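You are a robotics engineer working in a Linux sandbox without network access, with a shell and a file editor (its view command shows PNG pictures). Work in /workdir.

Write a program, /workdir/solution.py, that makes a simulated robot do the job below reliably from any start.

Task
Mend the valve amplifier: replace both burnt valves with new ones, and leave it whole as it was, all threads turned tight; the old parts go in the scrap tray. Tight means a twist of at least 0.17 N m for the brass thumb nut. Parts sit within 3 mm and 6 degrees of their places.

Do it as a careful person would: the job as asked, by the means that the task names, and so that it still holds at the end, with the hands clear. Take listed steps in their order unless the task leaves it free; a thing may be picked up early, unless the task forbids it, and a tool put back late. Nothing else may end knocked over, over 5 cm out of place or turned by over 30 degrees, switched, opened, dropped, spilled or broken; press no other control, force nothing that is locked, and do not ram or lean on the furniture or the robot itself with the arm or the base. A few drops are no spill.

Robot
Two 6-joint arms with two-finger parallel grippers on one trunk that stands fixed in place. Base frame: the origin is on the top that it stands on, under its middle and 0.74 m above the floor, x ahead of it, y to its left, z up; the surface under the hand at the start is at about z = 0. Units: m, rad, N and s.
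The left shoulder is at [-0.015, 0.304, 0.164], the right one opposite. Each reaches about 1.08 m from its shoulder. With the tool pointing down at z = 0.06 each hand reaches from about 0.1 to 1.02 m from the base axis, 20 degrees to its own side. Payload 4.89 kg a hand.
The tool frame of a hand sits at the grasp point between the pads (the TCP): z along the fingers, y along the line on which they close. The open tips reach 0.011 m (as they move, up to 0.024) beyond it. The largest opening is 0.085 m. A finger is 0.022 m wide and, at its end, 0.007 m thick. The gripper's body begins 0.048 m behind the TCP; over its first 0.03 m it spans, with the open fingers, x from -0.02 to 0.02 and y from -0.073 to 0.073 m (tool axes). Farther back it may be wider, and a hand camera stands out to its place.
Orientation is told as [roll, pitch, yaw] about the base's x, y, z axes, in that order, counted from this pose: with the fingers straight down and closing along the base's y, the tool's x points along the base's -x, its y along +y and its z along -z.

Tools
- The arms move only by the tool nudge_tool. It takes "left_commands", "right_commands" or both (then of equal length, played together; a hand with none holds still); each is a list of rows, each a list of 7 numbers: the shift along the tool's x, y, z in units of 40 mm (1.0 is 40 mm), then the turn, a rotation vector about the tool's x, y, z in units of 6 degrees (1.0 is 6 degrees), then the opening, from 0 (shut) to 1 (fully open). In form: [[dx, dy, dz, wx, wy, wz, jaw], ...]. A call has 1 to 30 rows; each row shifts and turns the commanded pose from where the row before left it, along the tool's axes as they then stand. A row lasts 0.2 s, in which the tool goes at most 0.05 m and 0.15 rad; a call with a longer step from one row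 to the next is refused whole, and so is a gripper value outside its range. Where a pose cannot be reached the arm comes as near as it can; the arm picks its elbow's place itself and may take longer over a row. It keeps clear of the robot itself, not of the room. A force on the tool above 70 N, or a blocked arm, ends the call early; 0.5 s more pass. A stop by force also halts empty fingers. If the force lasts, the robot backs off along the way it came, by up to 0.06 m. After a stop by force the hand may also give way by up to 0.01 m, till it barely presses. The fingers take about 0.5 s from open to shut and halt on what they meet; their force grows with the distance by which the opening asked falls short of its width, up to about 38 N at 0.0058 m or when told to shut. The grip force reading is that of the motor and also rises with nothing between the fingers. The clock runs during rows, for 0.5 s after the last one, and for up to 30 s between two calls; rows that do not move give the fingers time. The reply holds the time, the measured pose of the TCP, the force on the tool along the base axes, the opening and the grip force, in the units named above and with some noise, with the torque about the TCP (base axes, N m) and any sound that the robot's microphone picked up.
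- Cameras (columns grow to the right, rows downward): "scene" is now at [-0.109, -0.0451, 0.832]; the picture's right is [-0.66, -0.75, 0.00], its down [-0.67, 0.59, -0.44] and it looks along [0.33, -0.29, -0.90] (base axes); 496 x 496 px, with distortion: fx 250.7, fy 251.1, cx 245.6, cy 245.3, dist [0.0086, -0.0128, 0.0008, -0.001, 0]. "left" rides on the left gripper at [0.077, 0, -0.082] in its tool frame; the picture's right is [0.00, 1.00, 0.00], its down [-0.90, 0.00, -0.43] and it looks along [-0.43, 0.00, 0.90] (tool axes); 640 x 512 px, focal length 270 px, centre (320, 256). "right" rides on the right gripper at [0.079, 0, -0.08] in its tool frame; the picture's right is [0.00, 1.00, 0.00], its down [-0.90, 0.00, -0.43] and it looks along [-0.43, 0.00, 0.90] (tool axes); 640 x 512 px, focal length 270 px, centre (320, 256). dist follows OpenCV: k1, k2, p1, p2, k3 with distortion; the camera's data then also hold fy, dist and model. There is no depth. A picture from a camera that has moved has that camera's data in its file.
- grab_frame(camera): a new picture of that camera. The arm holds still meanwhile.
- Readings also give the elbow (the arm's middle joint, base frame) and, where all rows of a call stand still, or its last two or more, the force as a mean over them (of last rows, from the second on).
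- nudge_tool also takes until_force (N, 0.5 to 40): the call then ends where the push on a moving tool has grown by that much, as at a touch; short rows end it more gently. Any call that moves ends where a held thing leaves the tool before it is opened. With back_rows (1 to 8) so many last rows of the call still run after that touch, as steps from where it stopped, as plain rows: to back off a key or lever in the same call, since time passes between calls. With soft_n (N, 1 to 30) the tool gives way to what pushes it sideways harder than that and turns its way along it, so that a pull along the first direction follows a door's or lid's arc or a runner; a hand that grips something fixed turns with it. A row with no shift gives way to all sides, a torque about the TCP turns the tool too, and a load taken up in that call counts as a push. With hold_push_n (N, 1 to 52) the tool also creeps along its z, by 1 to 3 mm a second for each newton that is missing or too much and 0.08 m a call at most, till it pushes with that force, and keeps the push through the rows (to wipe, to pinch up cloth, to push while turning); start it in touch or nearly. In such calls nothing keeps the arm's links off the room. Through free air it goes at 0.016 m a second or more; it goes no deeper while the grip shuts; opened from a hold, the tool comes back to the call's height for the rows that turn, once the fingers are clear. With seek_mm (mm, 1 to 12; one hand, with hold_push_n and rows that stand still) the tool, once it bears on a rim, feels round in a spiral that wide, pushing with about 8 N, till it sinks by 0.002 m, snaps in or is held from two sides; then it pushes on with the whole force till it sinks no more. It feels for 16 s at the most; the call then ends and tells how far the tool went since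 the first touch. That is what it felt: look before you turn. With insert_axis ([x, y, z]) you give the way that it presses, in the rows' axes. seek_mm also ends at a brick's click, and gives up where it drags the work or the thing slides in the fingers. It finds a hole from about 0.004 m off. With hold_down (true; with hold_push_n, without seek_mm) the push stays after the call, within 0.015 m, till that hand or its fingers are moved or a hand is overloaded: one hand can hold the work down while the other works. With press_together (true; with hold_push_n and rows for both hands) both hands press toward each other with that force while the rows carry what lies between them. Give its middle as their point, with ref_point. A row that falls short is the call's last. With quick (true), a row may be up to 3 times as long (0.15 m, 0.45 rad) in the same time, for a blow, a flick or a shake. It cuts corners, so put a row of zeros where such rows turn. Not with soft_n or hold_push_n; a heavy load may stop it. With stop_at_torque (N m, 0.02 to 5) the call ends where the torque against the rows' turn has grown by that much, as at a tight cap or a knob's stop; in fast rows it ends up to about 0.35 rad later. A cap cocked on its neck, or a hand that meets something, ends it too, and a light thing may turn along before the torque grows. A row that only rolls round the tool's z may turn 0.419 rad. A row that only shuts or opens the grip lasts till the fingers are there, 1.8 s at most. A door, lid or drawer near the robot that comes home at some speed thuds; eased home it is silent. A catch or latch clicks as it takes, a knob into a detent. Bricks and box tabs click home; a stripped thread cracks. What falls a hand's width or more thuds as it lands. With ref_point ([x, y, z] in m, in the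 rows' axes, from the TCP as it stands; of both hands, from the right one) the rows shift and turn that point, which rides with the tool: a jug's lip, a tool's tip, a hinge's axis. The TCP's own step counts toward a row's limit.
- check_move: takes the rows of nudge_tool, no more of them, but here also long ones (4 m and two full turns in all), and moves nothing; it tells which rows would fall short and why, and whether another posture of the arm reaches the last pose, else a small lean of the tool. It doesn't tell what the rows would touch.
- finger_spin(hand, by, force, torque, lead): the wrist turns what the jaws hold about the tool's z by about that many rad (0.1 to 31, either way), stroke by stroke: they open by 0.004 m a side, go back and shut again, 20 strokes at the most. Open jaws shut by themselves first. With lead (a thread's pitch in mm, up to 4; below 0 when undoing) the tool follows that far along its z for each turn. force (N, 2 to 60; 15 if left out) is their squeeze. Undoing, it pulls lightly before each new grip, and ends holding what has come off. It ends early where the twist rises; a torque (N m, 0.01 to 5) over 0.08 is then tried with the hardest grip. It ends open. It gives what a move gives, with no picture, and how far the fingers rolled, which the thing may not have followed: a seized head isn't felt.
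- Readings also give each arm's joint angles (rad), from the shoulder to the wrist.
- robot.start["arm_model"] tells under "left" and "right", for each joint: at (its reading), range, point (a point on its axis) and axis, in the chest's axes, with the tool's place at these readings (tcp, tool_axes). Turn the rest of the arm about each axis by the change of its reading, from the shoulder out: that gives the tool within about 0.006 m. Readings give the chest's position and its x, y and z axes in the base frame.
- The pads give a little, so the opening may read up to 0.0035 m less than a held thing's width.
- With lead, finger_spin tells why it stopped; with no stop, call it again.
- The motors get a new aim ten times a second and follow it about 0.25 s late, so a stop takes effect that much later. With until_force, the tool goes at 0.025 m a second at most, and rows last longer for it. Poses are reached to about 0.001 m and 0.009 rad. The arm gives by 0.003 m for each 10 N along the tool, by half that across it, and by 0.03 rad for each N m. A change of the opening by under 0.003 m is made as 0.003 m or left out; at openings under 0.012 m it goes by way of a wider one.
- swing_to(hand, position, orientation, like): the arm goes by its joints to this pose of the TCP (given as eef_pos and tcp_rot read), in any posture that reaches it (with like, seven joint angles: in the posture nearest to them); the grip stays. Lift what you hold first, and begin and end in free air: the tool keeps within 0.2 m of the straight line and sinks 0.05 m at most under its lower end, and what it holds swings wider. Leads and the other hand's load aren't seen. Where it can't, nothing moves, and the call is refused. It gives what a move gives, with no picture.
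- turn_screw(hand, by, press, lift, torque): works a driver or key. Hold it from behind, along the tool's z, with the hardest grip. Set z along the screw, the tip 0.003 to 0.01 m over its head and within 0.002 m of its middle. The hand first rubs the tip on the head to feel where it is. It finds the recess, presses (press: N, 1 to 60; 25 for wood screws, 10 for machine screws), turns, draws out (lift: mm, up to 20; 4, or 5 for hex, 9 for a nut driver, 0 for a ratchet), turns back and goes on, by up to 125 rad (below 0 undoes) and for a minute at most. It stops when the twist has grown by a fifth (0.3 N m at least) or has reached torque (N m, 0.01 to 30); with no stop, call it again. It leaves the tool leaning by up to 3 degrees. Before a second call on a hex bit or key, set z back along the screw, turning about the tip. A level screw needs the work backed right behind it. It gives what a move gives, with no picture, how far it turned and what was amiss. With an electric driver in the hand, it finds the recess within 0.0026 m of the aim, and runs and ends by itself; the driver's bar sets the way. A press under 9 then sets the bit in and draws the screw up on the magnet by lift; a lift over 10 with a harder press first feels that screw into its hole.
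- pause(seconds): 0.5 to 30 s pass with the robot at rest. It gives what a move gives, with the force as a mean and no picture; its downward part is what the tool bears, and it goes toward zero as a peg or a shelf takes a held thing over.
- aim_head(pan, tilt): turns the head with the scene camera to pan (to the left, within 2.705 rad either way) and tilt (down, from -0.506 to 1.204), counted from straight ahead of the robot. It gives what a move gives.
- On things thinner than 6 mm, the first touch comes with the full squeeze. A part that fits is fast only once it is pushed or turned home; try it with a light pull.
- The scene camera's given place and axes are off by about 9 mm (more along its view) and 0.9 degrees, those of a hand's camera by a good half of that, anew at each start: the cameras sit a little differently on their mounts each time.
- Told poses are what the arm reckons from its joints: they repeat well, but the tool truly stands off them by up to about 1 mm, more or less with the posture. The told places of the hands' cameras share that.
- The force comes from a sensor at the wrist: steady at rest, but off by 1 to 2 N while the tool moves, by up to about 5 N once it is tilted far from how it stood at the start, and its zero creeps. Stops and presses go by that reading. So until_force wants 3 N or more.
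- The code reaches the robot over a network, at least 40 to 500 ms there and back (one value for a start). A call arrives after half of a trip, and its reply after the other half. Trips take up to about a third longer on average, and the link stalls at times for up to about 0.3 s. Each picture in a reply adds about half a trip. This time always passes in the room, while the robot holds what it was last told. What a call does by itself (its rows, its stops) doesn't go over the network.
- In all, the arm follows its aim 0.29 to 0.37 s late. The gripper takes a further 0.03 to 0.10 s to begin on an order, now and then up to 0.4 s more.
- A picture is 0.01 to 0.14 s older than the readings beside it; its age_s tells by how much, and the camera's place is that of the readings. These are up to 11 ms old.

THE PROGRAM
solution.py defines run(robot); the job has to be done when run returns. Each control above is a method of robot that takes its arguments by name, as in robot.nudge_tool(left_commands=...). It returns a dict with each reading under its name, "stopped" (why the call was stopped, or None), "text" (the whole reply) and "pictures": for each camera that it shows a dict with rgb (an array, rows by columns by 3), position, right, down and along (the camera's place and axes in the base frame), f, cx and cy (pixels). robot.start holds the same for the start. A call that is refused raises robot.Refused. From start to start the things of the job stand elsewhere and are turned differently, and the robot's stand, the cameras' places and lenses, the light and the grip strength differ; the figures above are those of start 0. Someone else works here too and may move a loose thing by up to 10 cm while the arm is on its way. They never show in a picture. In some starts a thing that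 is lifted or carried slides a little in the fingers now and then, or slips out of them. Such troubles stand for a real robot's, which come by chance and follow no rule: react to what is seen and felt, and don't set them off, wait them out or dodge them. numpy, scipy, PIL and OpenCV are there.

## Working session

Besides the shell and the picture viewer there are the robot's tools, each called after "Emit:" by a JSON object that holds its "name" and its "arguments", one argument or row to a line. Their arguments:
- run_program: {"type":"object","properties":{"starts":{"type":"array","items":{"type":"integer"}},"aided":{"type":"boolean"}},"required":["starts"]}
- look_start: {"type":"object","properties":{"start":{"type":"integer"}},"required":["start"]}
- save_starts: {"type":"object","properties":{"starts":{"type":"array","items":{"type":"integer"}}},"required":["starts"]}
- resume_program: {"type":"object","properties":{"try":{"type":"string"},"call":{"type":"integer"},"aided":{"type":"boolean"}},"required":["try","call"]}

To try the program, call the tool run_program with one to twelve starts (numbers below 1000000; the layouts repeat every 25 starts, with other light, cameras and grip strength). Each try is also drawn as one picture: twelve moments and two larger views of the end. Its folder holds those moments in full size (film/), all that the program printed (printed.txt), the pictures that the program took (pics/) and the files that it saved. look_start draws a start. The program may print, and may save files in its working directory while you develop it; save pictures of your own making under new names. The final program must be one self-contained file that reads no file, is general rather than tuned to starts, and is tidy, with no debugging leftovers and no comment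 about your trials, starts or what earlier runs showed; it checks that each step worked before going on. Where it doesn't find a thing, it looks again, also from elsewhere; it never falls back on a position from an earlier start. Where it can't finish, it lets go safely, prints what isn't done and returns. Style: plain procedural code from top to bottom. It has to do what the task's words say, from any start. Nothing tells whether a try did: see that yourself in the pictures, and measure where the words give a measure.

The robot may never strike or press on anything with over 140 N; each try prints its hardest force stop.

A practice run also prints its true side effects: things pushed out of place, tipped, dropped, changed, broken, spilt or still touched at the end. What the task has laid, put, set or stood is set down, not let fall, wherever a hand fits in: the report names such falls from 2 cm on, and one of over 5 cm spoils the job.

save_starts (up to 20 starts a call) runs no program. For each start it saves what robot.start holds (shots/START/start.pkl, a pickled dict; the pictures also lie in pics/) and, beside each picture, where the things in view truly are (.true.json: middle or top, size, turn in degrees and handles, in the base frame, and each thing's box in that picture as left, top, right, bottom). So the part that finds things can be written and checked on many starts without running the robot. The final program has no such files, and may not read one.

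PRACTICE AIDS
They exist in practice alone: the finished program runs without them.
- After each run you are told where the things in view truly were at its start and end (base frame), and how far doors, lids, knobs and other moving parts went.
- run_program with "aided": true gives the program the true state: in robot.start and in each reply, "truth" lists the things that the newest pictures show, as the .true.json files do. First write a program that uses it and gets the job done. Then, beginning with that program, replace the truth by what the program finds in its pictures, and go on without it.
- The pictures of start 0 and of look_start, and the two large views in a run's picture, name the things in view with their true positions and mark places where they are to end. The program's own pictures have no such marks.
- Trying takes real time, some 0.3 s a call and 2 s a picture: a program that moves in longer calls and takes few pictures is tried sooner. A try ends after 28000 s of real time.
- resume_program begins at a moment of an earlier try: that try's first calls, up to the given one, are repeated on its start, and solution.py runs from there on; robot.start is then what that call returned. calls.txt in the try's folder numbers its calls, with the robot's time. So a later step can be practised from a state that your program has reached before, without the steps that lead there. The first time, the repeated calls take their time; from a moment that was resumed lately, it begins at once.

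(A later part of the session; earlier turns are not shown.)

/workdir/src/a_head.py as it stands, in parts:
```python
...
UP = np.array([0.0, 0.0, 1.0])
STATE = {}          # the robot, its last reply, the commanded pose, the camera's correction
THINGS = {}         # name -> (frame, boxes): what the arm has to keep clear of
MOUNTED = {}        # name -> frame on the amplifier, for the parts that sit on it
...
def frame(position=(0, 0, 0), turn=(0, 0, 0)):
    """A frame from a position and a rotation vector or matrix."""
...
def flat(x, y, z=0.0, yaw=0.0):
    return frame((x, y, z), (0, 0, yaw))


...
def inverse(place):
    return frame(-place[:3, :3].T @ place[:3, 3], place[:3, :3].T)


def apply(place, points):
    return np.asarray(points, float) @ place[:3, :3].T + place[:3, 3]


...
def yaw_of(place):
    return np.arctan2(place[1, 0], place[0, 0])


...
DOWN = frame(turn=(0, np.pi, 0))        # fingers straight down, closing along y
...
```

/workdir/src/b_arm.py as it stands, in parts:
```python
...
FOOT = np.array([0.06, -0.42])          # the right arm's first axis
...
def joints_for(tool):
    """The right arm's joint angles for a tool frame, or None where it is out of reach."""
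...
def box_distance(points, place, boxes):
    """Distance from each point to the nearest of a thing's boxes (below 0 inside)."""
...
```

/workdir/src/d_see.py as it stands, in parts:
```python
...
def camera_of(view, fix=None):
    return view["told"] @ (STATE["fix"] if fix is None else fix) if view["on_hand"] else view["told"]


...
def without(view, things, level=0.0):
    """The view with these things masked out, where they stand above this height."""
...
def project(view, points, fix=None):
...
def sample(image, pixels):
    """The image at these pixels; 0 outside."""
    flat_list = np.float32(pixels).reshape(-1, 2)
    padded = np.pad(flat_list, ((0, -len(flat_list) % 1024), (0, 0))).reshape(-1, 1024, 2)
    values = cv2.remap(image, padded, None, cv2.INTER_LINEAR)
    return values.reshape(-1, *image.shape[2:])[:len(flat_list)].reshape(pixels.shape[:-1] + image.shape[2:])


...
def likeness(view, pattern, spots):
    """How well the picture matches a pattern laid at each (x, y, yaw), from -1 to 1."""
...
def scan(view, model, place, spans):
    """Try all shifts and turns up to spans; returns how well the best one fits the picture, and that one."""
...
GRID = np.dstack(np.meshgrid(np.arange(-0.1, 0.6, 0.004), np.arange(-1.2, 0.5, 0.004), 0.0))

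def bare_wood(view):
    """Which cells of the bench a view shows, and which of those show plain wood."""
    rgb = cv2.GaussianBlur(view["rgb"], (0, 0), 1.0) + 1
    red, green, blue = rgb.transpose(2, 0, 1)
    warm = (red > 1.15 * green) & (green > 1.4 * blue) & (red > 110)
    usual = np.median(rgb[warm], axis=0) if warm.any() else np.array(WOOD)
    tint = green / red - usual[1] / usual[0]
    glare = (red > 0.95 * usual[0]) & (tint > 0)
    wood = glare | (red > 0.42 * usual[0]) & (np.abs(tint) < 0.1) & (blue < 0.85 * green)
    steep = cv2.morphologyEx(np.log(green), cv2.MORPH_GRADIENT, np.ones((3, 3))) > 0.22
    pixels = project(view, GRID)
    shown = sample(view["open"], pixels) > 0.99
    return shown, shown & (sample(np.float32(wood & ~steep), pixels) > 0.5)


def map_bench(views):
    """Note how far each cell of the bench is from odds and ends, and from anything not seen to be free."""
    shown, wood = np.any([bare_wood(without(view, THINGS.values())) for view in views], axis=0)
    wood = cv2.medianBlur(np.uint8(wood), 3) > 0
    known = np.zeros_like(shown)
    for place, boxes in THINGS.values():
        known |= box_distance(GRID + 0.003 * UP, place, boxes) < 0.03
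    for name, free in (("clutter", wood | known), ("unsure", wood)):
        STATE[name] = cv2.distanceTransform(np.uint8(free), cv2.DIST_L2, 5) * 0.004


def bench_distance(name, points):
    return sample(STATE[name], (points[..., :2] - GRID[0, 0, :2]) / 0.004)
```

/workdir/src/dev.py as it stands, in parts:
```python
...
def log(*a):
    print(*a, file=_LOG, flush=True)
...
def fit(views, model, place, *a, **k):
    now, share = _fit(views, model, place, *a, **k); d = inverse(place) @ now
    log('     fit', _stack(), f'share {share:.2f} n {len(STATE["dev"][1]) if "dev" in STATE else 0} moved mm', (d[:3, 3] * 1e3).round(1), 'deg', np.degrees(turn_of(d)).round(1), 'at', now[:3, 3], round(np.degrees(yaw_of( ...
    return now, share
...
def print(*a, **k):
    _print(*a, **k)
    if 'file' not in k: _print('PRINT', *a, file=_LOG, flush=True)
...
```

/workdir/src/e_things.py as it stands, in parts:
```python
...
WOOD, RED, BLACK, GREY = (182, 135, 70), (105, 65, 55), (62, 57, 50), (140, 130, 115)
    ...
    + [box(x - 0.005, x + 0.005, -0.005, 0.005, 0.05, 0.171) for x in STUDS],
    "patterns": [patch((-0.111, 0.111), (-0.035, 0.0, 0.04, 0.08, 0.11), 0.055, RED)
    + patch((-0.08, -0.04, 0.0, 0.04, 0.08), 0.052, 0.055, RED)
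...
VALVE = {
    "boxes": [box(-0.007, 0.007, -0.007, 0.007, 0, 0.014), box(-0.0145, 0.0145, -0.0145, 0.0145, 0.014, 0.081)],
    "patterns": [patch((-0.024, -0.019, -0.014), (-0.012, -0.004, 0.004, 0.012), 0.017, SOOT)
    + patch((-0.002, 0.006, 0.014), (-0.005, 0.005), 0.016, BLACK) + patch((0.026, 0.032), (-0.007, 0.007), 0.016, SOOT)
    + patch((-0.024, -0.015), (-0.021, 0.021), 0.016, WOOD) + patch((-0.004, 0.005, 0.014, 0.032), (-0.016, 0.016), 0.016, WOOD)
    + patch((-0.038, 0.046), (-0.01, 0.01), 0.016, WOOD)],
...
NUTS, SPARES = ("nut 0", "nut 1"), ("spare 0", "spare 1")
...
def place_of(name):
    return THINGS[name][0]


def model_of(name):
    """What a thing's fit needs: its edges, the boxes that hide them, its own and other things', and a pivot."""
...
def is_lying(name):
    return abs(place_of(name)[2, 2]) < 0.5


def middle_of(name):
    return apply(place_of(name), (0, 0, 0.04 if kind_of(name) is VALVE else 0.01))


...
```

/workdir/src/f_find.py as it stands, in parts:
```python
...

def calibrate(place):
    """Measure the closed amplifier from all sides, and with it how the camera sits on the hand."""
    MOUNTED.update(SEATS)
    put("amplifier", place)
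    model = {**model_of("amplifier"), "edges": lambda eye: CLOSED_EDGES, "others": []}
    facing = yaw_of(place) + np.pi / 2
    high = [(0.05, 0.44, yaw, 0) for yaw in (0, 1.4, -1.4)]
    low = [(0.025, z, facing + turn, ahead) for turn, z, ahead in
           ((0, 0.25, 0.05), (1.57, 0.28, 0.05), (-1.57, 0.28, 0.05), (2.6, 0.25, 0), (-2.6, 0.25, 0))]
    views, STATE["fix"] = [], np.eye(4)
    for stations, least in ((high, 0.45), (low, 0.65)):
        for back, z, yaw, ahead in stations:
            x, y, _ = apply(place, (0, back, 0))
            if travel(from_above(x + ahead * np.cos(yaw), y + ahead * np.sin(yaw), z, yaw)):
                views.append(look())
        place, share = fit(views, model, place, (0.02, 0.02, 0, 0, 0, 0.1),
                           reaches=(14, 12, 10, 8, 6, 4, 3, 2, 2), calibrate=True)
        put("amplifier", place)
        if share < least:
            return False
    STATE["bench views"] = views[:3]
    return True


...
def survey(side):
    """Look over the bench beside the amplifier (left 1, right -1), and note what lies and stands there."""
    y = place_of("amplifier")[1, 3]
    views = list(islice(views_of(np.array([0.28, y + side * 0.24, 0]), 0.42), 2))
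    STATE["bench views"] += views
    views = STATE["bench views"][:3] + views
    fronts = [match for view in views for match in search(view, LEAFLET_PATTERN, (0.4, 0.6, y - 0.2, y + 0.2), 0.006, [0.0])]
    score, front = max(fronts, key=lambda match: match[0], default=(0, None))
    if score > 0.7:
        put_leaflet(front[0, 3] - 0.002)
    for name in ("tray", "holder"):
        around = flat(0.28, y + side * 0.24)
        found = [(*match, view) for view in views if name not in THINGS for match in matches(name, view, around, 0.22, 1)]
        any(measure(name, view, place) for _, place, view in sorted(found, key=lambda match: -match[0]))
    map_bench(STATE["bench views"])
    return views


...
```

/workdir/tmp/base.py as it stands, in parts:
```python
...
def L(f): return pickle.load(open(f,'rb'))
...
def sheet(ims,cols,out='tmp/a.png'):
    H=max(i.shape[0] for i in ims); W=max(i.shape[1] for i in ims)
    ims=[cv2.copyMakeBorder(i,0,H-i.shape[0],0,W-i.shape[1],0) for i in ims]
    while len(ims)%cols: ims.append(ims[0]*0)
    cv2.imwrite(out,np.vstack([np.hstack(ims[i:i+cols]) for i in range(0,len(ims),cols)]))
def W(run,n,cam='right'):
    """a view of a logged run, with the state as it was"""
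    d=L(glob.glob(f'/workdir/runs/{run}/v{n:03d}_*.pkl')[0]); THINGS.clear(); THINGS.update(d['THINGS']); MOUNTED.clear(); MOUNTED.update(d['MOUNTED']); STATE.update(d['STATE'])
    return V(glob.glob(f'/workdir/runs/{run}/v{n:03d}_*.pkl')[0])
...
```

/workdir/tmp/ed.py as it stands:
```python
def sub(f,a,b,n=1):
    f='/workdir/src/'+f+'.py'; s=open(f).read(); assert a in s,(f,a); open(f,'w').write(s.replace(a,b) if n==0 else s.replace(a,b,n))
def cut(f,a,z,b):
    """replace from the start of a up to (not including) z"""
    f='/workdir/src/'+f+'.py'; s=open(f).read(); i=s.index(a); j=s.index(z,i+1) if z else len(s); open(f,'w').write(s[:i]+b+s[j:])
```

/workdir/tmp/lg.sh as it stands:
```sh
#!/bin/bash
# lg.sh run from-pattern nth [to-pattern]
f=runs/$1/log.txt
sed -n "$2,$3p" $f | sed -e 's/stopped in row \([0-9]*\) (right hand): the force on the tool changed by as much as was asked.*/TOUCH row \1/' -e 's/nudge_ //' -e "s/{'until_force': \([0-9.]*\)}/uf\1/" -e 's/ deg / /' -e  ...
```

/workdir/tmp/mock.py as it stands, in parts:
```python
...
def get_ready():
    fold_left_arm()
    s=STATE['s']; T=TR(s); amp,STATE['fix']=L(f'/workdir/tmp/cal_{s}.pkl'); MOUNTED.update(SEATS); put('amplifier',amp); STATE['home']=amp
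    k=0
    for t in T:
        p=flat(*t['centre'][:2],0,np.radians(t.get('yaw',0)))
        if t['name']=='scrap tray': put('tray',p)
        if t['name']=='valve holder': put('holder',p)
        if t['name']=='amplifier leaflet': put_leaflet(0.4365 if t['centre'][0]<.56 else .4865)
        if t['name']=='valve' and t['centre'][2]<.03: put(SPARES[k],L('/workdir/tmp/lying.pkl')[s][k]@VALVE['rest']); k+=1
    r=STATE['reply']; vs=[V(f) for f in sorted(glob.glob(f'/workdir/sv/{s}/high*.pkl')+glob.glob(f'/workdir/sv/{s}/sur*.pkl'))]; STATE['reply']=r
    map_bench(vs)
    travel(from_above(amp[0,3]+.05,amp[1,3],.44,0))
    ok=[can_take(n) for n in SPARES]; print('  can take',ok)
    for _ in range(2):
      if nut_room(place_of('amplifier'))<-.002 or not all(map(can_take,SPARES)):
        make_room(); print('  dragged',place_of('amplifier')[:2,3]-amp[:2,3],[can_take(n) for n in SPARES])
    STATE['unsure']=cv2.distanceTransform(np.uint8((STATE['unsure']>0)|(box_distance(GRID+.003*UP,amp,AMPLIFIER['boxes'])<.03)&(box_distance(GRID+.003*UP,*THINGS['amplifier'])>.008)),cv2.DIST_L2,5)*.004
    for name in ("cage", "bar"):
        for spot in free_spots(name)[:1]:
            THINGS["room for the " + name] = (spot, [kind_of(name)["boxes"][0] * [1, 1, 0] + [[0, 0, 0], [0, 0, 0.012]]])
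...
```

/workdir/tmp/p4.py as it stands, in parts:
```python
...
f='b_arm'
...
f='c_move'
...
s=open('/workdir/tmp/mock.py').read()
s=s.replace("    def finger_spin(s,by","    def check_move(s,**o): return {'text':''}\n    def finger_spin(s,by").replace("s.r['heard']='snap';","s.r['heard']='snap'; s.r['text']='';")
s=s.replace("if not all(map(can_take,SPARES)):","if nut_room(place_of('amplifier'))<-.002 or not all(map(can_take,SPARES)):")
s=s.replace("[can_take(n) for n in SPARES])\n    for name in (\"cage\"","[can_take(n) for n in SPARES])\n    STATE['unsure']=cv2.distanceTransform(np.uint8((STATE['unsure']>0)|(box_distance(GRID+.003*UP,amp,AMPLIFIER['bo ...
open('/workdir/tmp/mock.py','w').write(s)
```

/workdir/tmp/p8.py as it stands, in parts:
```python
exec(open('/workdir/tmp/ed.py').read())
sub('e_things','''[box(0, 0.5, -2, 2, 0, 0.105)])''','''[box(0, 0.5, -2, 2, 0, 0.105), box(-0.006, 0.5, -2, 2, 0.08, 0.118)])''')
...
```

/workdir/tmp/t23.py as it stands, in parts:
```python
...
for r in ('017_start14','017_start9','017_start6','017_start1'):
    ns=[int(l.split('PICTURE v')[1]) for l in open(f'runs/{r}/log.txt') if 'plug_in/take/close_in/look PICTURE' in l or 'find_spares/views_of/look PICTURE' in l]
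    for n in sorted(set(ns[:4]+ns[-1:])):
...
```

```bash
cd /workdir && cat > tmp/t42.py <<'E'
exec(open('/workdir/tmp/base.py').read())
import re
P=[]
for run in sorted(glob.glob('runs/0*_start*')):
    if not os.path.exists(run+'/log.txt'): continue
    snaps={int(re.findall(r'(\d+)\.pkl',f)[0]):f for f in glob.glob(run+'/s[0-9]*.pkl')+glob.glob(run+'/a[0-9]*.pkl')}
    if not snaps: continue
    odd=False; cache={}
    for l in open(run+'/log.txt'):
        if 'ODD' in l and 'upper arm' in l: odd=True; continue
        m=re.match(r'(\d+) (\S+) .* r p=(\[.*?\]) rpy=(\[.*?\])',l)
        if not m: continue
        n=int(m[1]); o,odd=odd,False
        if 'drag' in m[2] and 'approach' not in m[2] or int(run[5:8])<27 and False: continue
        k=[j for j in snaps if j<=n]; 
        if not k: continue
        k=max(k)
        if k not in cache: cache={k:L(snaps[k])}
        S=cache[k]
        if 'amplifier' not in S.get('THINGS',{}): continue
        T=frame(eval(m[3]),Rotation.from_euler('xyz',eval(m[4])).as_matrix())@DOWN; q=joints_for(T)
        if q is None: continue
        U=flat(*FOOT,.164,q[0])@frame(turn=(0,q[1],0)); pts=[]
        names=['amplifier']+([x for x in S['MOUNTED']] if any(w in m[2] for w in ('survey','spares','calib','tighten','undo','plug','scrap','drag')) else [])
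        for nme in names:
            if nme not in S['THINGS']: continue
            p,bs=S['THINGS'][nme]
            for lo,hi in bs:
                g=np.array(list(product(*[np.linspace(a,b,max(2,int((b-a)/.008))) for a,b in zip(lo,hi)]))); g=g[g[:,2]+p[2,3]>.06]
                if len(g): pts.append(apply(inverse(U)@p,g))
        pts=np.vstack(pts); pts=pts[(np.abs(pts[:,0])<.11)&(np.abs(pts[:,2])<.11)&(pts[:,1]<.25)&(pts[:,1]>0)]
        if len(pts):
            r=np.hypot(pts[:,0],pts[:,2]); d=np.hypot(np.maximum(r-.06,0),np.maximum(pts[:,1]-.2,0)); i=d.argmin()
            P.append((round(d[i],4),o,run[5:],n,m[2][:25],q[:2].round(2).tolist(),pts[i].round(3).tolist(),round(r[i],3)))
seen=set()
for p in sorted(P):
    k=(p[2],tuple(np.round(p[6],2)))
    if k not in seen and p[0]<.032: seen.add(k); print(*p)
E
python3 tmp/t42.py | head -40
```

```text
0.011 False 018_start6 205 plug_in/set_aside/release [-0.26, -0.32] [0.067, 0.182, -0.024] 0.071
0.014 False 018_start0 139 get_ready/survey/views_of [-0.73, -0.3] [0.065, 0.21, -0.025] 0.07
0.0146 True 027_start38 31 clear_way_to_spares/surve [-0.35, -0.41] [0.066, 0.166, -0.034] 0.075
0.0148 False 018_start0 144 get_ready/find_spares/vie [-0.71, -0.12] [0.066, 0.213, -0.013] 0.067
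0.0158 False 027_start32 46 clear_way_to_spares/surve [-0.29, -0.01] [0.072, 0.21, -0.006] 0.072
0.0163 False 018_start0 227 get_ready/survey/views_of [-0.88, -0.63] [0.05, 0.215, -0.042] 0.066
0.0164 False 018_start0 249 get_ready/survey/views_of [-1.01, -0.67] [0.024, 0.216, -0.057] 0.062
0.0164 True 027_start38 35 clear_way_to_spares/surve [-0.34, -0.18] [0.074, 0.165, -0.018] 0.076
0.0166 False 027_start45 98 clear_way_to_spares/surve [-0.93, -0.64] [0.052, 0.214, -0.045] 0.068
0.0173 False 018_start0 231 get_ready/survey/views_of [-1.01, -0.67] [0.028, 0.217, -0.05] 0.057
0.0173 False 027_start45 94 clear_way_to_spares/surve [-1.09, -0.64] [0.045, 0.217, -0.039] 0.059
0.0174 False 027_start45 85 clear_way_to_spares/surve [-1.09, -0.64] [0.05, 0.216, -0.044] 0.067
0.0186 False 024_start8 46 find_tray_and_spares/find [-0.08, -0.42] [0.067, 0.21, -0.036] 0.076
0.0187 False 027_start32 54 clear_way_to_spares/find_ [-0.27, -0.69] [0.056, 0.208, -0.053] 0.077
0.0192 False 027_start38 11 find_amplifier/calibrate/ [-0.29, -0.64] [0.061, 0.161, -0.051] 0.079
0.0195 False 017_start6 195 plug_in/take/close_in/sli [-0.21, 0.01] [0.079, 0.178, -0.001] 0.079
0.0201 False 017_start6 198 plug_in/take/rise/slide [-0.21, -0.13] [0.079, 0.178, -0.012] 0.08
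0.021 False 027_start36 80 clear_way_to_spares/find_ [-0.6, -0.36] [0.074, 0.174, -0.033] 0.081
0.0221 False 027_start25 69 clear_way_to_spares/surve [-0.98, -0.68] [0.035, 0.222, -0.046] 0.057
0.0224 False 018_start15 68 get_ready/find_spares/vie [-0.76, -0.72] [0.046, 0.222, -0.047] 0.066
0.0224 False 024_start6 205 plug_in/set_aside/release [-0.19, -0.23] [0.08, 0.177, -0.02] 0.082
0.0226 False 018_start15 35 get_ready/find_spares/vie [-0.21, -0.45] [0.066, 0.216, -0.037] 0.076
0.0228 False 027_start36 123 undo_nut/set_aside/releas [-0.55, -0.11] [0.082, 0.18, -0.014] 0.083
0.0228 False 027_start36 233 plug_in/take/rise/slide [-0.63, -0.1] [0.081, 0.207, -0.01] 0.082
0.0229 False 018_start15 64 get_ready/survey/views_of [-0.78, -0.34] [0.056, 0.223, -0.025] 0.062
0.0229 False 027_start36 120 undo_nut/set_aside/lower/ [-0.55, 0.04] [0.083, 0.18, -0.001] 0.083
0.0233 False 027_start36 230 plug_in/take/close_in/rea [-0.63, 0.05] [0.082, 0.207, 0.002] 0.082
0.024 False 024_start6 194 plug_in/take/close_in/rea [-0.18, 0.01] [0.084, 0.176, -0.001] 0.084
0.0241 False 018_start3 36 get_ready/find_spares/vie [-0.13, -0.38] [0.076, 0.201, -0.035] 0.084
0.0244 False 018_start9 198 plug_in/take/set_jaws [-0.16, 0.07] [0.084, 0.154, 0.005] 0.084
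0.0245 False 018_start9 200 plug_in/take/rise/slide [-0.16, -0.08] [0.084, 0.154, -0.009] 0.085
0.0246 False 018_start6 195 plug_in/take/close_in/sli [-0.18, 0.01] [0.085, 0.176, -0.001] 0.085
0.0247 False 024_start6 197 plug_in/take/rise/slide [-0.18, -0.13] [0.084, 0.176, -0.013] 0.085
0.0247 False 024_start9 204 plug_in/take/close_in/app [-0.16, -0.09] [0.084, 0.154, -0.009] 0.085
0.0247 False 027_start45 89 clear_way_to_spares/find_ [-1.28, -0.74] [-0.014, 0.225, -0.052] 0.054
0.0253 False 017_start9 219 plug_in/take/close_in/sli [-0.16, -0.07] [0.085, 0.153, -0.008] 0.085
0.0253 False 018_start6 198 plug_in/take/rise/slide [-0.18, -0.13] [0.084, 0.176, -0.013] 0.085
0.0254 False 017_start9 220 plug_in/take/close_in/sli [-0.16, 0.08] [0.085, 0.153, 0.005] 0.085
0.0254 False 024_start9 208 plug_in/take/close_in/rea [-0.16, 0.08] [0.085, 0.153, 0.005] 0.085
0.0257 False 018_start0 148 get_ready/find_spares/vie [-0.56, -0.81] [0.051, 0.217, -0.061] 0.079
```

```bash
cd /workdir && for r in 25 36 38 45 34; do echo "### $r"; tmp/lg.sh 027_start$r 1 2000 230 | grep -E 'drag_amplifier/(slide|set_jaws|locate|approach/locate)|PRINT|== drag' | grep -v 'gap=0.08' | sed -e 's/clear_way_to_spares\///' -e 's/drag_amplifier\///' -e 's/slide_amplifier_back\///' | awk '/^ fit/{k=$2; if(k==p)next; p=k; print " fit", $(NF-5),$(NF-4),$(NF-3),$(NF-2),$NF; next} {p=""; print}' | cut -c1-150; done
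```

```text
### 25
 fit [ 0.2341 -0.3185 0. -72.9
58 make_room/set_jaws 1 t=121.5 r p=[0.2997, -0.2306, 0.0982] rpy=[0.0, 0.196, 0.302] F=[-0.6, 1.7, -0.7] gap=0.0739 
59 make_room/slide 26 t=127.4 r p=[0.3525, -0.1524, 0.0935] rpy=[-0.005, 0.217, 0.291] F=[-10.9, -17.0, -2.0] gap=0.0739 
 fit [ 0.2742 -0.2434 0. -73.5
PRINT refit: the jaws did not close on the bar
PRINT refit: the hand cannot get at the bar
PRINT refit: the hand cannot get at the bar
PRINT refit: the hand cannot get at the bar
PRINT Stopped: refit failed again and again. Not done: close amplifier, slide amplifier back
### 36
 fit [ 0.2866 -0.3747 0. -41.5
56 make_room/set_jaws 1 t=130.9 r p=[0.3947, -0.3512, 0.0987] rpy=[0.0, -0.002, -2.295] F=[1.5, 0.1, 0.3] gap=0.074 
57 make_room/slide 13 t=134.6 r p=[0.4299, -0.3246, 0.0934] rpy=[-0.01, -0.019, -2.265] F=[-18.4, -10.3, -4.2] gap=0.074 
 fit [ 0.3149 -0.3616 0. -39.5
 fit [ 0.3157 -0.3611 0. -39.4
92 make_room/set_jaws 1 t=212.3 r p=[0.3224, -0.2507, 0.0984] rpy=[0.004, 0.0, -2.258] F=[-1.4, 1.8, 0.3] gap=0.074 
93 make_room/slide 6 t=214.5 r p=[0.3277, -0.2386, 0.097] rpy=[0.009, -0.018, -2.278] F=[-3.8, -28.1, 1.1] gap=0.074 
 fit [ 0.3161 -0.3517 0. -40.5
PRINT plug_in: the hand cannot get at the spare 1
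PRINT plug_in: the hand cannot get at the spare 1
PRINT plug_in: the hand cannot get at the spare 1
PRINT plug_in: the hand cannot get at the spare 1
PRINT Stopped: plug_in failed again and again. Not done: swap valves, close amplifier, slide amplifier back
### 38
 fit [ 0.2492 -0.3664 0. -68.4
44 make_room/set_jaws 1 t=78.2 r p=[0.308, -0.2731, 0.0978] rpy=[-0.002, 0.195, 0.375] F=[-0.1, -0.2, 0.7] gap=0.074 
45 make_room/slide 30 t=84.9 r p=[0.3378, -0.1678, 0.0952] rpy=[-0.005, 0.209, 0.391] F=[-4.8, -24.5, -0.6] gap=0.074 
46 make_room/slide 4 t=86.5 r p=[0.342, -0.1526, 0.0953] rpy=[-0.005, 0.208, 0.389] F=[-6.2, -21.9, 0.4] gap=0.074 
 fit [ 0.2786 -0.2502 0. -67.0
== drag_amplifier (array([-0.0294, -0.1162, -0. ]),) cpu 61
 fit [ 0.2773 -0.2505 0. -66.9
453 set_jaws 1 t=1501.3 r p=[0.3856, -0.2752, 0.0983] rpy=[0.002, 0.009, -2.738] F=[2.8, 0.5, 0.6] gap=0.074 
454 slide 30 t=1508.1 r p=[0.3571, -0.3853, 0.0967] rpy=[-0.01, 0.009, -2.798] F=[7.1, 27.7, 0.3] gap=0.0784 
455 slide 2 t=1509.2 r p=[0.3553, -0.3929, 0.0968] rpy=[-0.011, 0.009, -2.796] F=[0.5, 29.9, 8.9] gap=0.0788 
 fit [ 0.2586 -0.3453 0. -79.8
PRINT The amplifier is mended.
### 45
 fit [ 0.2586 -0.3012 0. -69.6
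74 make_room/set_jaws 1 t=142.5 r p=[0.3193, -0.209, 0.0983] rpy=[0.005, 0.197, 0.358] F=[0.6, 6.5, -0.4] gap=0.074 
75 make_room/slide 13 t=145.9 r p=[0.3561, -0.1901, 0.094] rpy=[-0.005, 0.218, 0.312] F=[-20.6, -15.3, -0.1] gap=0.0745 
 fit [ 0.2811 -0.2806 0. -73.4
PRINT clear_way_to_spares: the hand cannot get at the amplifier to move it
 fit [ 0.2811 -0.2801 0. -73.3
108 make_room/set_jaws 1 t=270.1 r p=[0.3846, -0.3172, 0.098] rpy=[-0.005, 0.005, -2.852] F=[-0.4, -3.4, -0.5] gap=0.074 
109 make_room/slide 7 t=272.4 r p=[0.4008, -0.312, 0.0954] rpy=[-0.009, -0.016, -2.815] F=[-24.1, -2.6, 0.1] gap=0.0745 
 fit [ 0.2906 -0.2819 0. -70.3
PRINT plug_in: something lies where the spare 0 was to go
== drag_amplifier (array([-0.0319, -0.0187, -0. ]),) cpu 141
 fit [ 0.2893 -0.2822 0. -70.2
488 set_jaws 1 t=1700.2 r p=[0.395, -0.3135, 0.0979] rpy=[0.0, 0.005, -2.797] F=[-1.0, 0.6, -0.4] gap=0.074 
489 slide 12 t=1703.4 r p=[0.3615, -0.3366, 0.0974] rpy=[-0.005, 0.011, -2.843] F=[14.7, 4.1, 0.2] gap=0.076 
 fit [ 0.2638 -0.2913 0. -77.2
PRINT The amplifier is mended.
### 34
 fit [ 0.1954 -0.203 0. -105.4
66 make_room/set_jaws 1 t=122.5 r p=[0.2988, -0.164, 0.0983] rpy=[-0.004, 0.0, 2.874] F=[0.4, 0.1, 0.1] gap=0.0741 
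67 make_room/slide 11 t=125.5 r p=[0.3277, -0.1481, 0.0941] rpy=[0.01, -0.012, 2.879] F=[-21.9, -19.7, -0.1] gap=0.0741 
 fit [ 0.2206 -0.1872 0. -104.7
== drag_amplifier (array([-0.0253, -0.0158, -0. ]),) cpu 50
 fit [ 0.2192 -0.187 0. -104.5
421 set_jaws 1 t=1427.0 r p=[0.289, -0.2724, 0.0975] rpy=[0.004, 0.007, 2.887] F=[-0.9, -1.9, 0.8] gap=0.0741 
422 slide 10 t=1429.8 r p=[0.264, -0.2889, 0.0979] rpy=[-0.007, 0.021, 2.836] F=[30.2, 15.5, -1.7] gap=0.0745 
 fit [ 0.2038 -0.2025 0. -107.4
PRINT The amplifier is mended.
```

```bash
cd /workdir && grep -n PICTURE runs/027_start42/log.txt | sed -n 6,16p | cut -c1-90; cat > tmp/t43.py <<'E'
exec(open('/workdir/tmp/base.py').read())
def top(v): return np.uint8(sample(v['rgb'],project(v,GRID))*(sample(v['open'],project(v,GRID))[...,None]>.99))[:,:,::-1]
def crop(im,y0=-0.8,y1=-0.3,k=4): 
    im=im[int((y0+1.2)/.004):int((y1+1.2)/.004),50:150]; return cv2.resize(np.ascontiguousarray(im.transpose(1,0,2)[::-1,::-1]),None,fx=k,fy=k,interpolation=0)
if __name__=='__main__':
  S=L(sorted(glob.glob('runs/027_start42/a*.pkl'))[-1]); m=S['maps']
  ims=[crop(np.dstack([np.uint8(np.where(m['clutter']<=0,90,np.where(m['unsure']<=0,190,255)))]*3))]
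  for n in (11,12): v=W('027_start42',n); ims.append(crop(top(v)))
  v=W('027_start42',36); ims.append(np.uint8(v['rgb'][:400,70:570,::-1]))
  sheet(ims,2)
E
python3 tmp/t43.py
```

```text
21:25 find_amplifier/calibrate/look PICTURE v006
24:29 find_amplifier/calibrate/look PICTURE v007
27:33 find_amplifier/calibrate/look PICTURE v008
31:37 find_amplifier/calibrate/look PICTURE v009
34:41 find_amplifier/calibrate/look PICTURE v010
37:45 find_amplifier/calibrate/look PICTURE v011
41:50 find_amplifier/calibrate/look PICTURE v012
46:54 find_tray/survey/views_of/look PICTURE v013
49:58 find_tray/survey/views_of/look PICTURE v014
68:62 clear_way_to_spares/survey/views_of/look PICTURE v015
71:66 clear_way_to_spares/survey/views_of/look PICTURE v016
```

```bash
cd /workdir && sed -i 's/for n in (11,12)/for n in (15,16)/' tmp/t43.py && python3 tmp/t43.py
```

```text
(no output)
```

View /workdir/tmp/a.png

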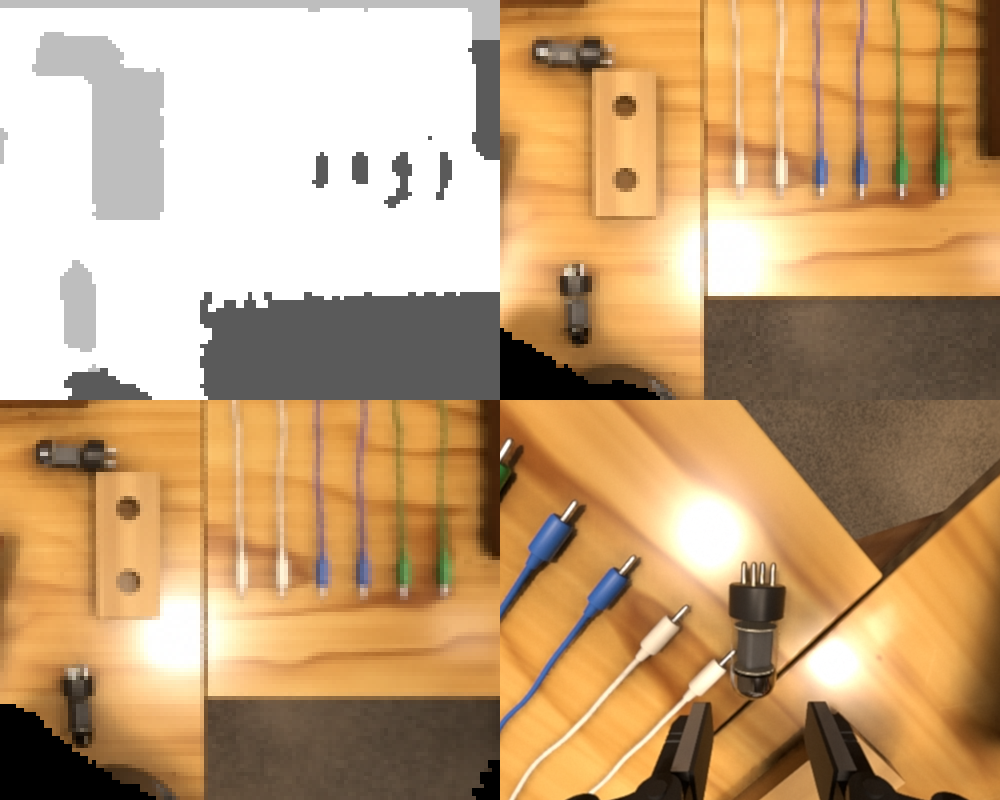

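```bash
cd /workdir && cat > tmp/p9.py <<'E'
exec(open('/workdir/tmp/ed.py').read())
cut('d_see','def bare_wood','def bench_distance','''def bare_wood(view):
    """For each cell of the bench: how near a view shows it, whether as plain wood, whether with a lead or the like."""
    rgb = cv2.GaussianBlur(view["rgb"], (0, 0), 1.0) + 1
    red, green, blue = rgb.transpose(2, 0, 1)
    warm = (red > 1.15 * green) & (green > 1.4 * blue) & (red > 110)
    usual = np.median(rgb[warm], axis=0) if warm.any() else np.array(WOOD)
    tint = green / red - usual[1] / usual[0]
    glare = (red > 0.95 * usual[0]) & (tint > 0)
    wood = glare | (red > 0.42 * usual[0]) & (np.abs(tint) < 0.1) & (blue < 0.85 * green)
    steep = cv2.morphologyEx(np.log(green), cv2.MORPH_GRADIENT, np.ones((3, 3))) > 0.22
    slim = cv2.morphologyEx((green + blue) / red, cv2.MORPH_TOPHAT, np.ones((13, 13))) > 0.2
    pixels = project(view, GRID)
    shown = sample(view["open"], pixels) > 0.99
    nearness = shown / np.linalg.norm(GRID - camera_of(view)[:3, 3], axis=2)
    return nearness, shown * sample(np.float32(wood & ~steep), pixels), shown * sample(np.float32(slim), pixels)


def map_bench(views):
    """Note how far each cell of the bench is from odds and ends, and from anything not seen to be free."""
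    nearness, wood, slim = np.stack([bare_wood(without(view, THINGS.values())) for view in views], axis=1)
    slim = np.take_along_axis(slim, nearness.argmax(0)[None], 0)[0] > 0.5
    wood = (cv2.medianBlur(np.uint8(wood.max(0) > 0.5), 3) > 0) & ~slim
    known = np.zeros_like(wood)
    for place, boxes in THINGS.values():
        known |= box_distance(GRID + 0.003 * UP, place, boxes) < 0.03
    for name, free in (("clutter", wood | known), ("unsure", wood)):
        STATE[name] = cv2.distanceTransform(np.uint8(free), cv2.DIST_L2, 5) * 0.004


''')
sub('f_find','''    STATE["bench views"] = views[:3]
''','''    STATE["bench views"] = [without(view, THINGS.values()) for view in views[:3]]
''')
sub('f_find','''    STATE["bench views"] += views
''','''    STATE["bench views"] += [without(view, THINGS.values()) for view in views]
''')
E
python3 tmp/p9.py; cat > tmp/t44.py <<'E'
__name__='x'; exec(open('/workdir/tmp/t43.py').read())
import re
ims=[]
for r in sys.argv[1:]:
    lg=open(f'runs/{r}/log.txt').read().split('== undo_nut')[0]
    ns=[int(n) for n in re.findall(r'calibrate/look PICTURE v(\d+)',lg)][:3]+[int(n) for n in re.findall(r'survey/views_of/look PICTURE v(\d+)',lg)]
    vs=[]
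    for n in ns: v=W(r,n); vs.append(without(v,THINGS.values()))
    S=L(sorted(f for f in glob.glob(f'runs/{r}/a*.pkl') if int(f[-7:-4])>=int(re.findall(r'\n(\d+) ',lg)[-1]))[0]); THINGS.clear(); THINGS.update({k:v for k,v in S['THINGS'].items() if 'room' not in k})
    map_bench(vs); y=place_of('amplifier')[1,3]; m=STATE
    im=np.dstack([np.uint8(np.where(m['clutter']<=0,60,np.where(m['unsure']<=0,190,255)))]*3); im[(S['maps']['unsure']>0)&(m['unsure']<=0)]=(0,0,255)
    im=im[max(int((y-.5+1.2)/.004),0):int((y+.5+1.2)/.004),25:160]; im=cv2.resize(np.ascontiguousarray(im.transpose(1,0,2)[::-1,::-1]),None,fx=2,fy=2,interpolation=0); cv2.putText(im,r,(5,20),0,.6,(255,0,0),2); ims.append(im)
sheet(ims,2)
E
python3 tmp/t44.py 027_start{42,45,25,26,32,34,36,38}
```

```text
(no output)
```

View /workdir/tmp/a.png

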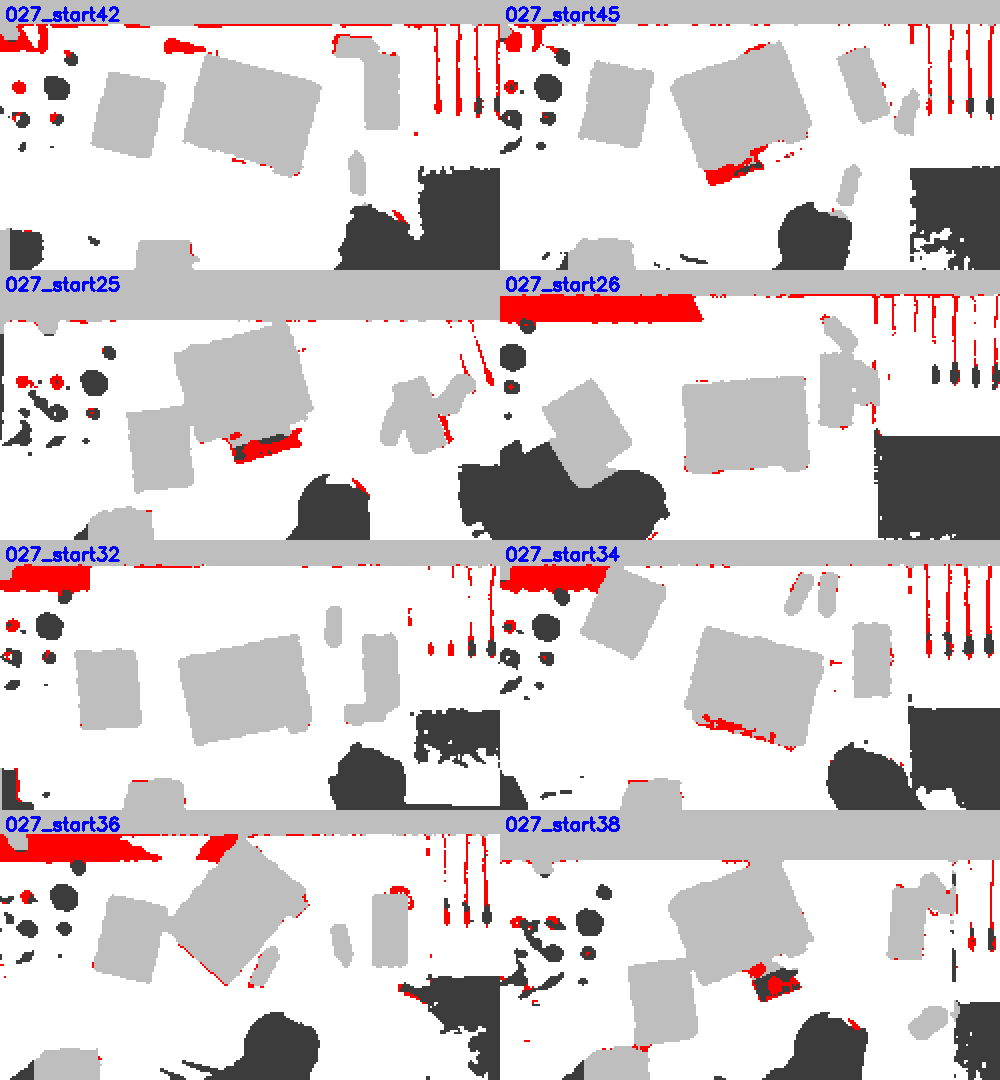

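```bash
cd /workdir && cat > tmp/p10.py <<'E'
exec(open('/workdir/tmp/ed.py').read())
sub('d_see','''    wood = (cv2.medianBlur(np.uint8(wood.max(0) > 0.5), 3) > 0) & ~slim
''','''    wood = np.sum(wood * nearness ** 3, 0) > 0.35 * np.sum(nearness ** 3, 0)
    wood = (cv2.medianBlur(np.uint8(wood), 3) > 0) & ~slim
''')
sub('f_find','''    STATE["bench views"] = [without(view, THINGS.values()) for view in views[:3]]
''','''    STATE["bench views"] = [without_amplifier(view) for view in views[:3]]
''')
sub('f_find','''    STATE["bench views"] += [without(view, THINGS.values()) for view in views]
''','''    STATE["bench views"] += [without_amplifier(view) for view in views]
''')
sub('f_find','''def calibrate(place):''','''def without_amplifier(view):
    return without(view, [THINGS[name] for name in ("amplifier", *MOUNTED)])


def calibrate(place):''')
E
python3 tmp/p10.py; sed -i 's/vs.append(without(v,THINGS.values()))/vs.append(without_amplifier(v))/' tmp/t44.py; python3 tmp/t44.py 027_start{42,45,25,26,32,34,36,38}
```

```text
(no output)
```

View /workdir/tmp/a.png

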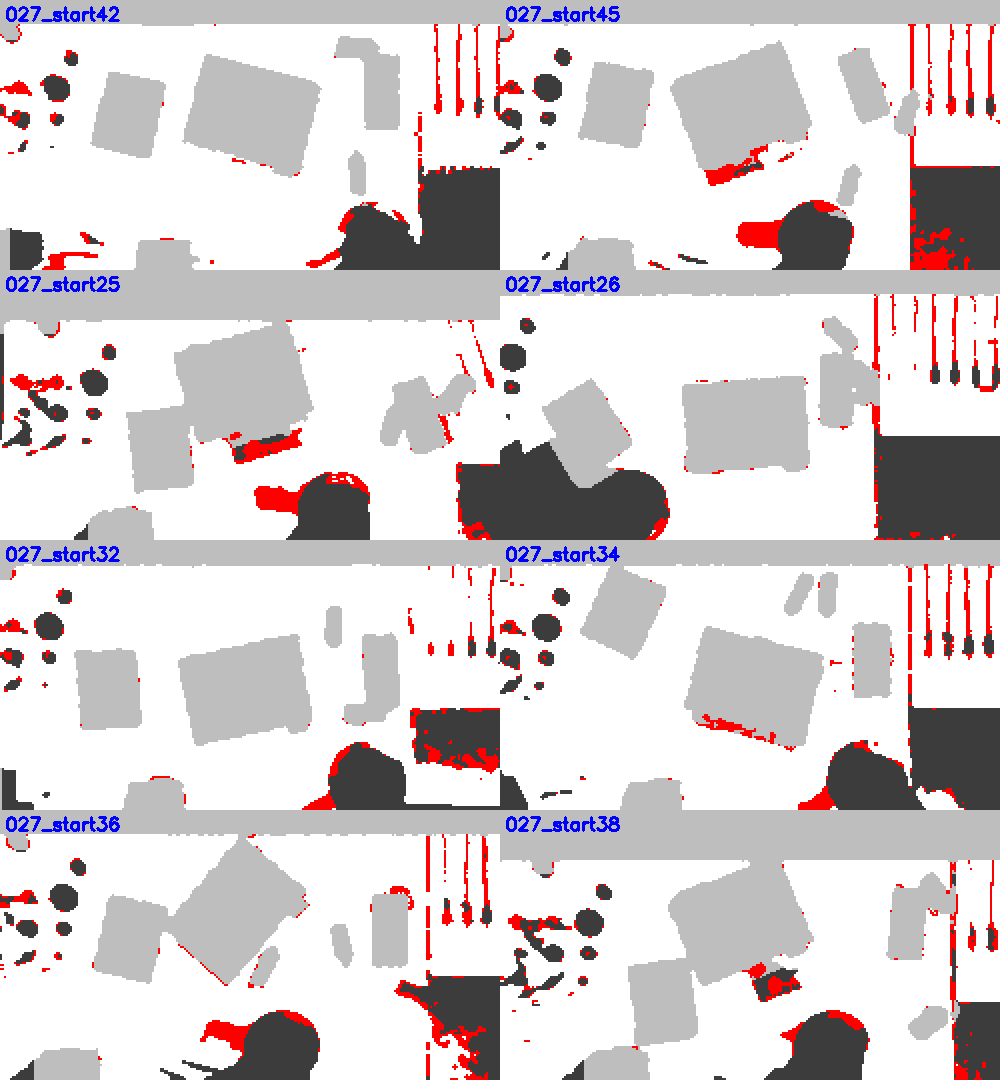

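```bash
cd /workdir && python3 - <<'E'
exec(open('/workdir/tmp/ed.py').read())
sub('d_see','''& (np.abs(tint) < 0.1) & (blue < 0.85 * green)''','''& (np.abs(tint) < 0.1) & (blue / red < usual[2] / usual[0] + 0.17)''')
E
python3 tmp/t44.py 027_start{32,36,45,25} 024_start{6,8}
```

```text
(no output)
```

View /workdir/tmp/a.png

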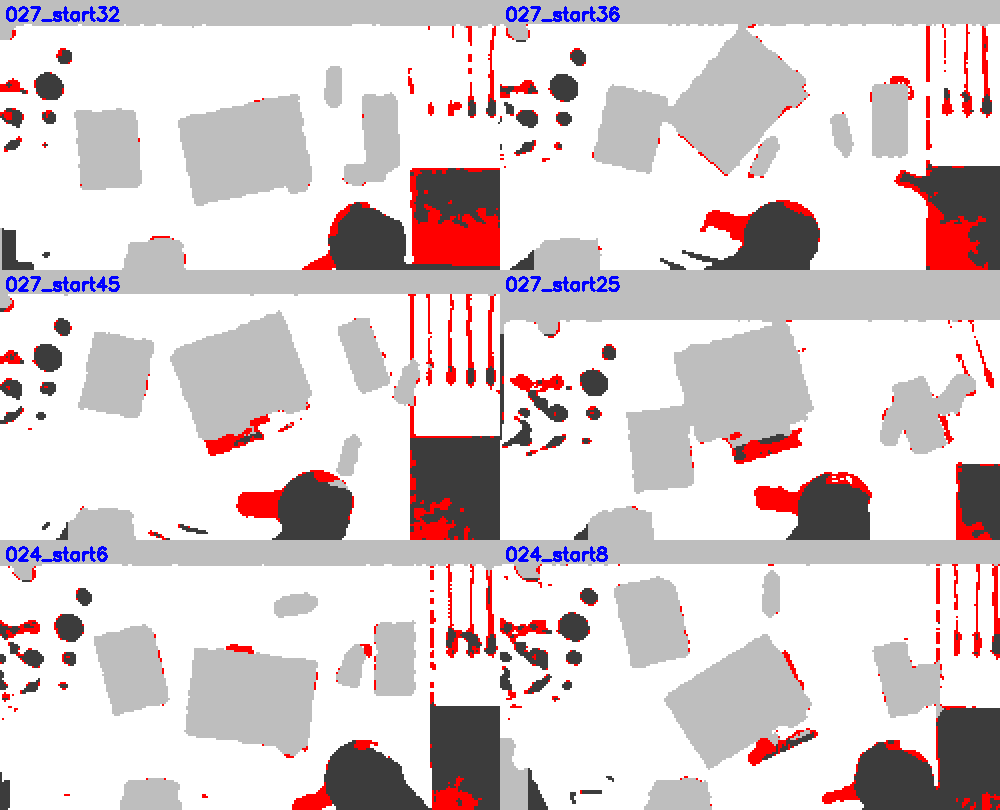

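```bash
cd /workdir && cat > tmp/t45.py <<'E'
exec(open('/workdir/tmp/base.py').read())
import re
LY=L('tmp/lying.pkl'); rows=[]
for run in sorted(glob.glob('runs/0[12]*_start*')):
    if not os.path.exists(run+'/log.txt') or int(run[5:8])<17: continue
    s=int(run.split('start')[1])%25; lg=open(run+'/log.txt').read()
    for n in re.findall(r'(?:find_spares/views_of|plug_in/take/close_in/approach)/look PICTURE v(\d+)',lg):
        try: v=W(run[5:],int(n))
        except Exception as e: continue
        for name in SPARES:
            if name not in THINGS or not is_lying(name): continue
            tp=[p for p in LY[s] if np.linalg.norm(p[:2,3]-middle_of(name)[:2])<.02]
            if not tp or not any(t['name']=='valve' and np.linalg.norm(np.subtract(t['centre'][:2],tp[0][:2,3]))<.006 for t in v['truth'] or []): continue
            if np.linalg.norm(v['tool'][:2,3]-middle_of(name)[:2])>.13: continue
            T=tp[0]@VALVE['rest']; kind=VALVE; model=model_of(name); fr=np.array(kind['freedom']); vv=without(v,model['others'],0); out=[]
            for P in (T,T@inverse(VALVE['rest'])@flat(.01,0,0,np.pi)@VALVE['rest']):
                sc,ch=scan(v,model,P,1.8*fr); p,sh=fit([v],model,P,fr,ch); g=p@inverse(VALVE['rest'])
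                sp=np.array([[g[0,3]+a,g[1,3]+b,yaw_of(g)] for a in (-.002,0,.002) for b in (-.002,0,.002)])
                out+=[sc,sh,likeness(vv,VALVE['patterns'][0],sp).max()]
            rows.append((run[5:],n,*out))
R=np.array([r[2:] for r in rows]); a=R[:,0]+R[:,1]-R[:,3]-R[:,4]; b=R[:,2]-R[:,5]
print(len(R),'edges margin',np.sort(a)[:10],'like margin',np.sort(b)[:10],'sum',np.sort(a+b)[:10],np.sort(a+2*b)[:10])
for i in np.argsort(a+b)[:6]: print(rows[i][:2],R[i].round(2))
E
python3 tmp/t45.py
```

```text
94 edges margin [-0.1573 -0.0473 -0.0238 -0.0167  0.0211  0.0758  0.111   0.1248  0.1561  0.1623] like margin [-0.1543 -0.066  -0.0192  0.0099  0.0107  0.031   0.0327  0.033   0.0418  0.0522] sum [-0.3116 -0.0827 -0.0374  0.018   0.1139  0.1341  0.1678  0.2421  0.2582  0.2589] [-0.4659 -0.1488 -0.0276  0.0599  0.1925  0.2067  0.2246  0.3071  0.3255  0.3289]
('027_start32', '013') [0.51 0.71 0.51 0.59 0.78 0.66]
('018_start0', '043') [0.43 0.63 0.5  0.48 0.6  0.57]
('027_start26', '013') [0.62 0.52 0.82 0.63 0.56 0.81]
('024_start6', '014') [0.55 0.5  0.83 0.52 0.56 0.79]
('027_start45', '046') [0.5  0.56 0.73 0.53 0.51 0.64]
('018_start1', '013') [0.46 0.65 0.75 0.52 0.52 0.69]
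```

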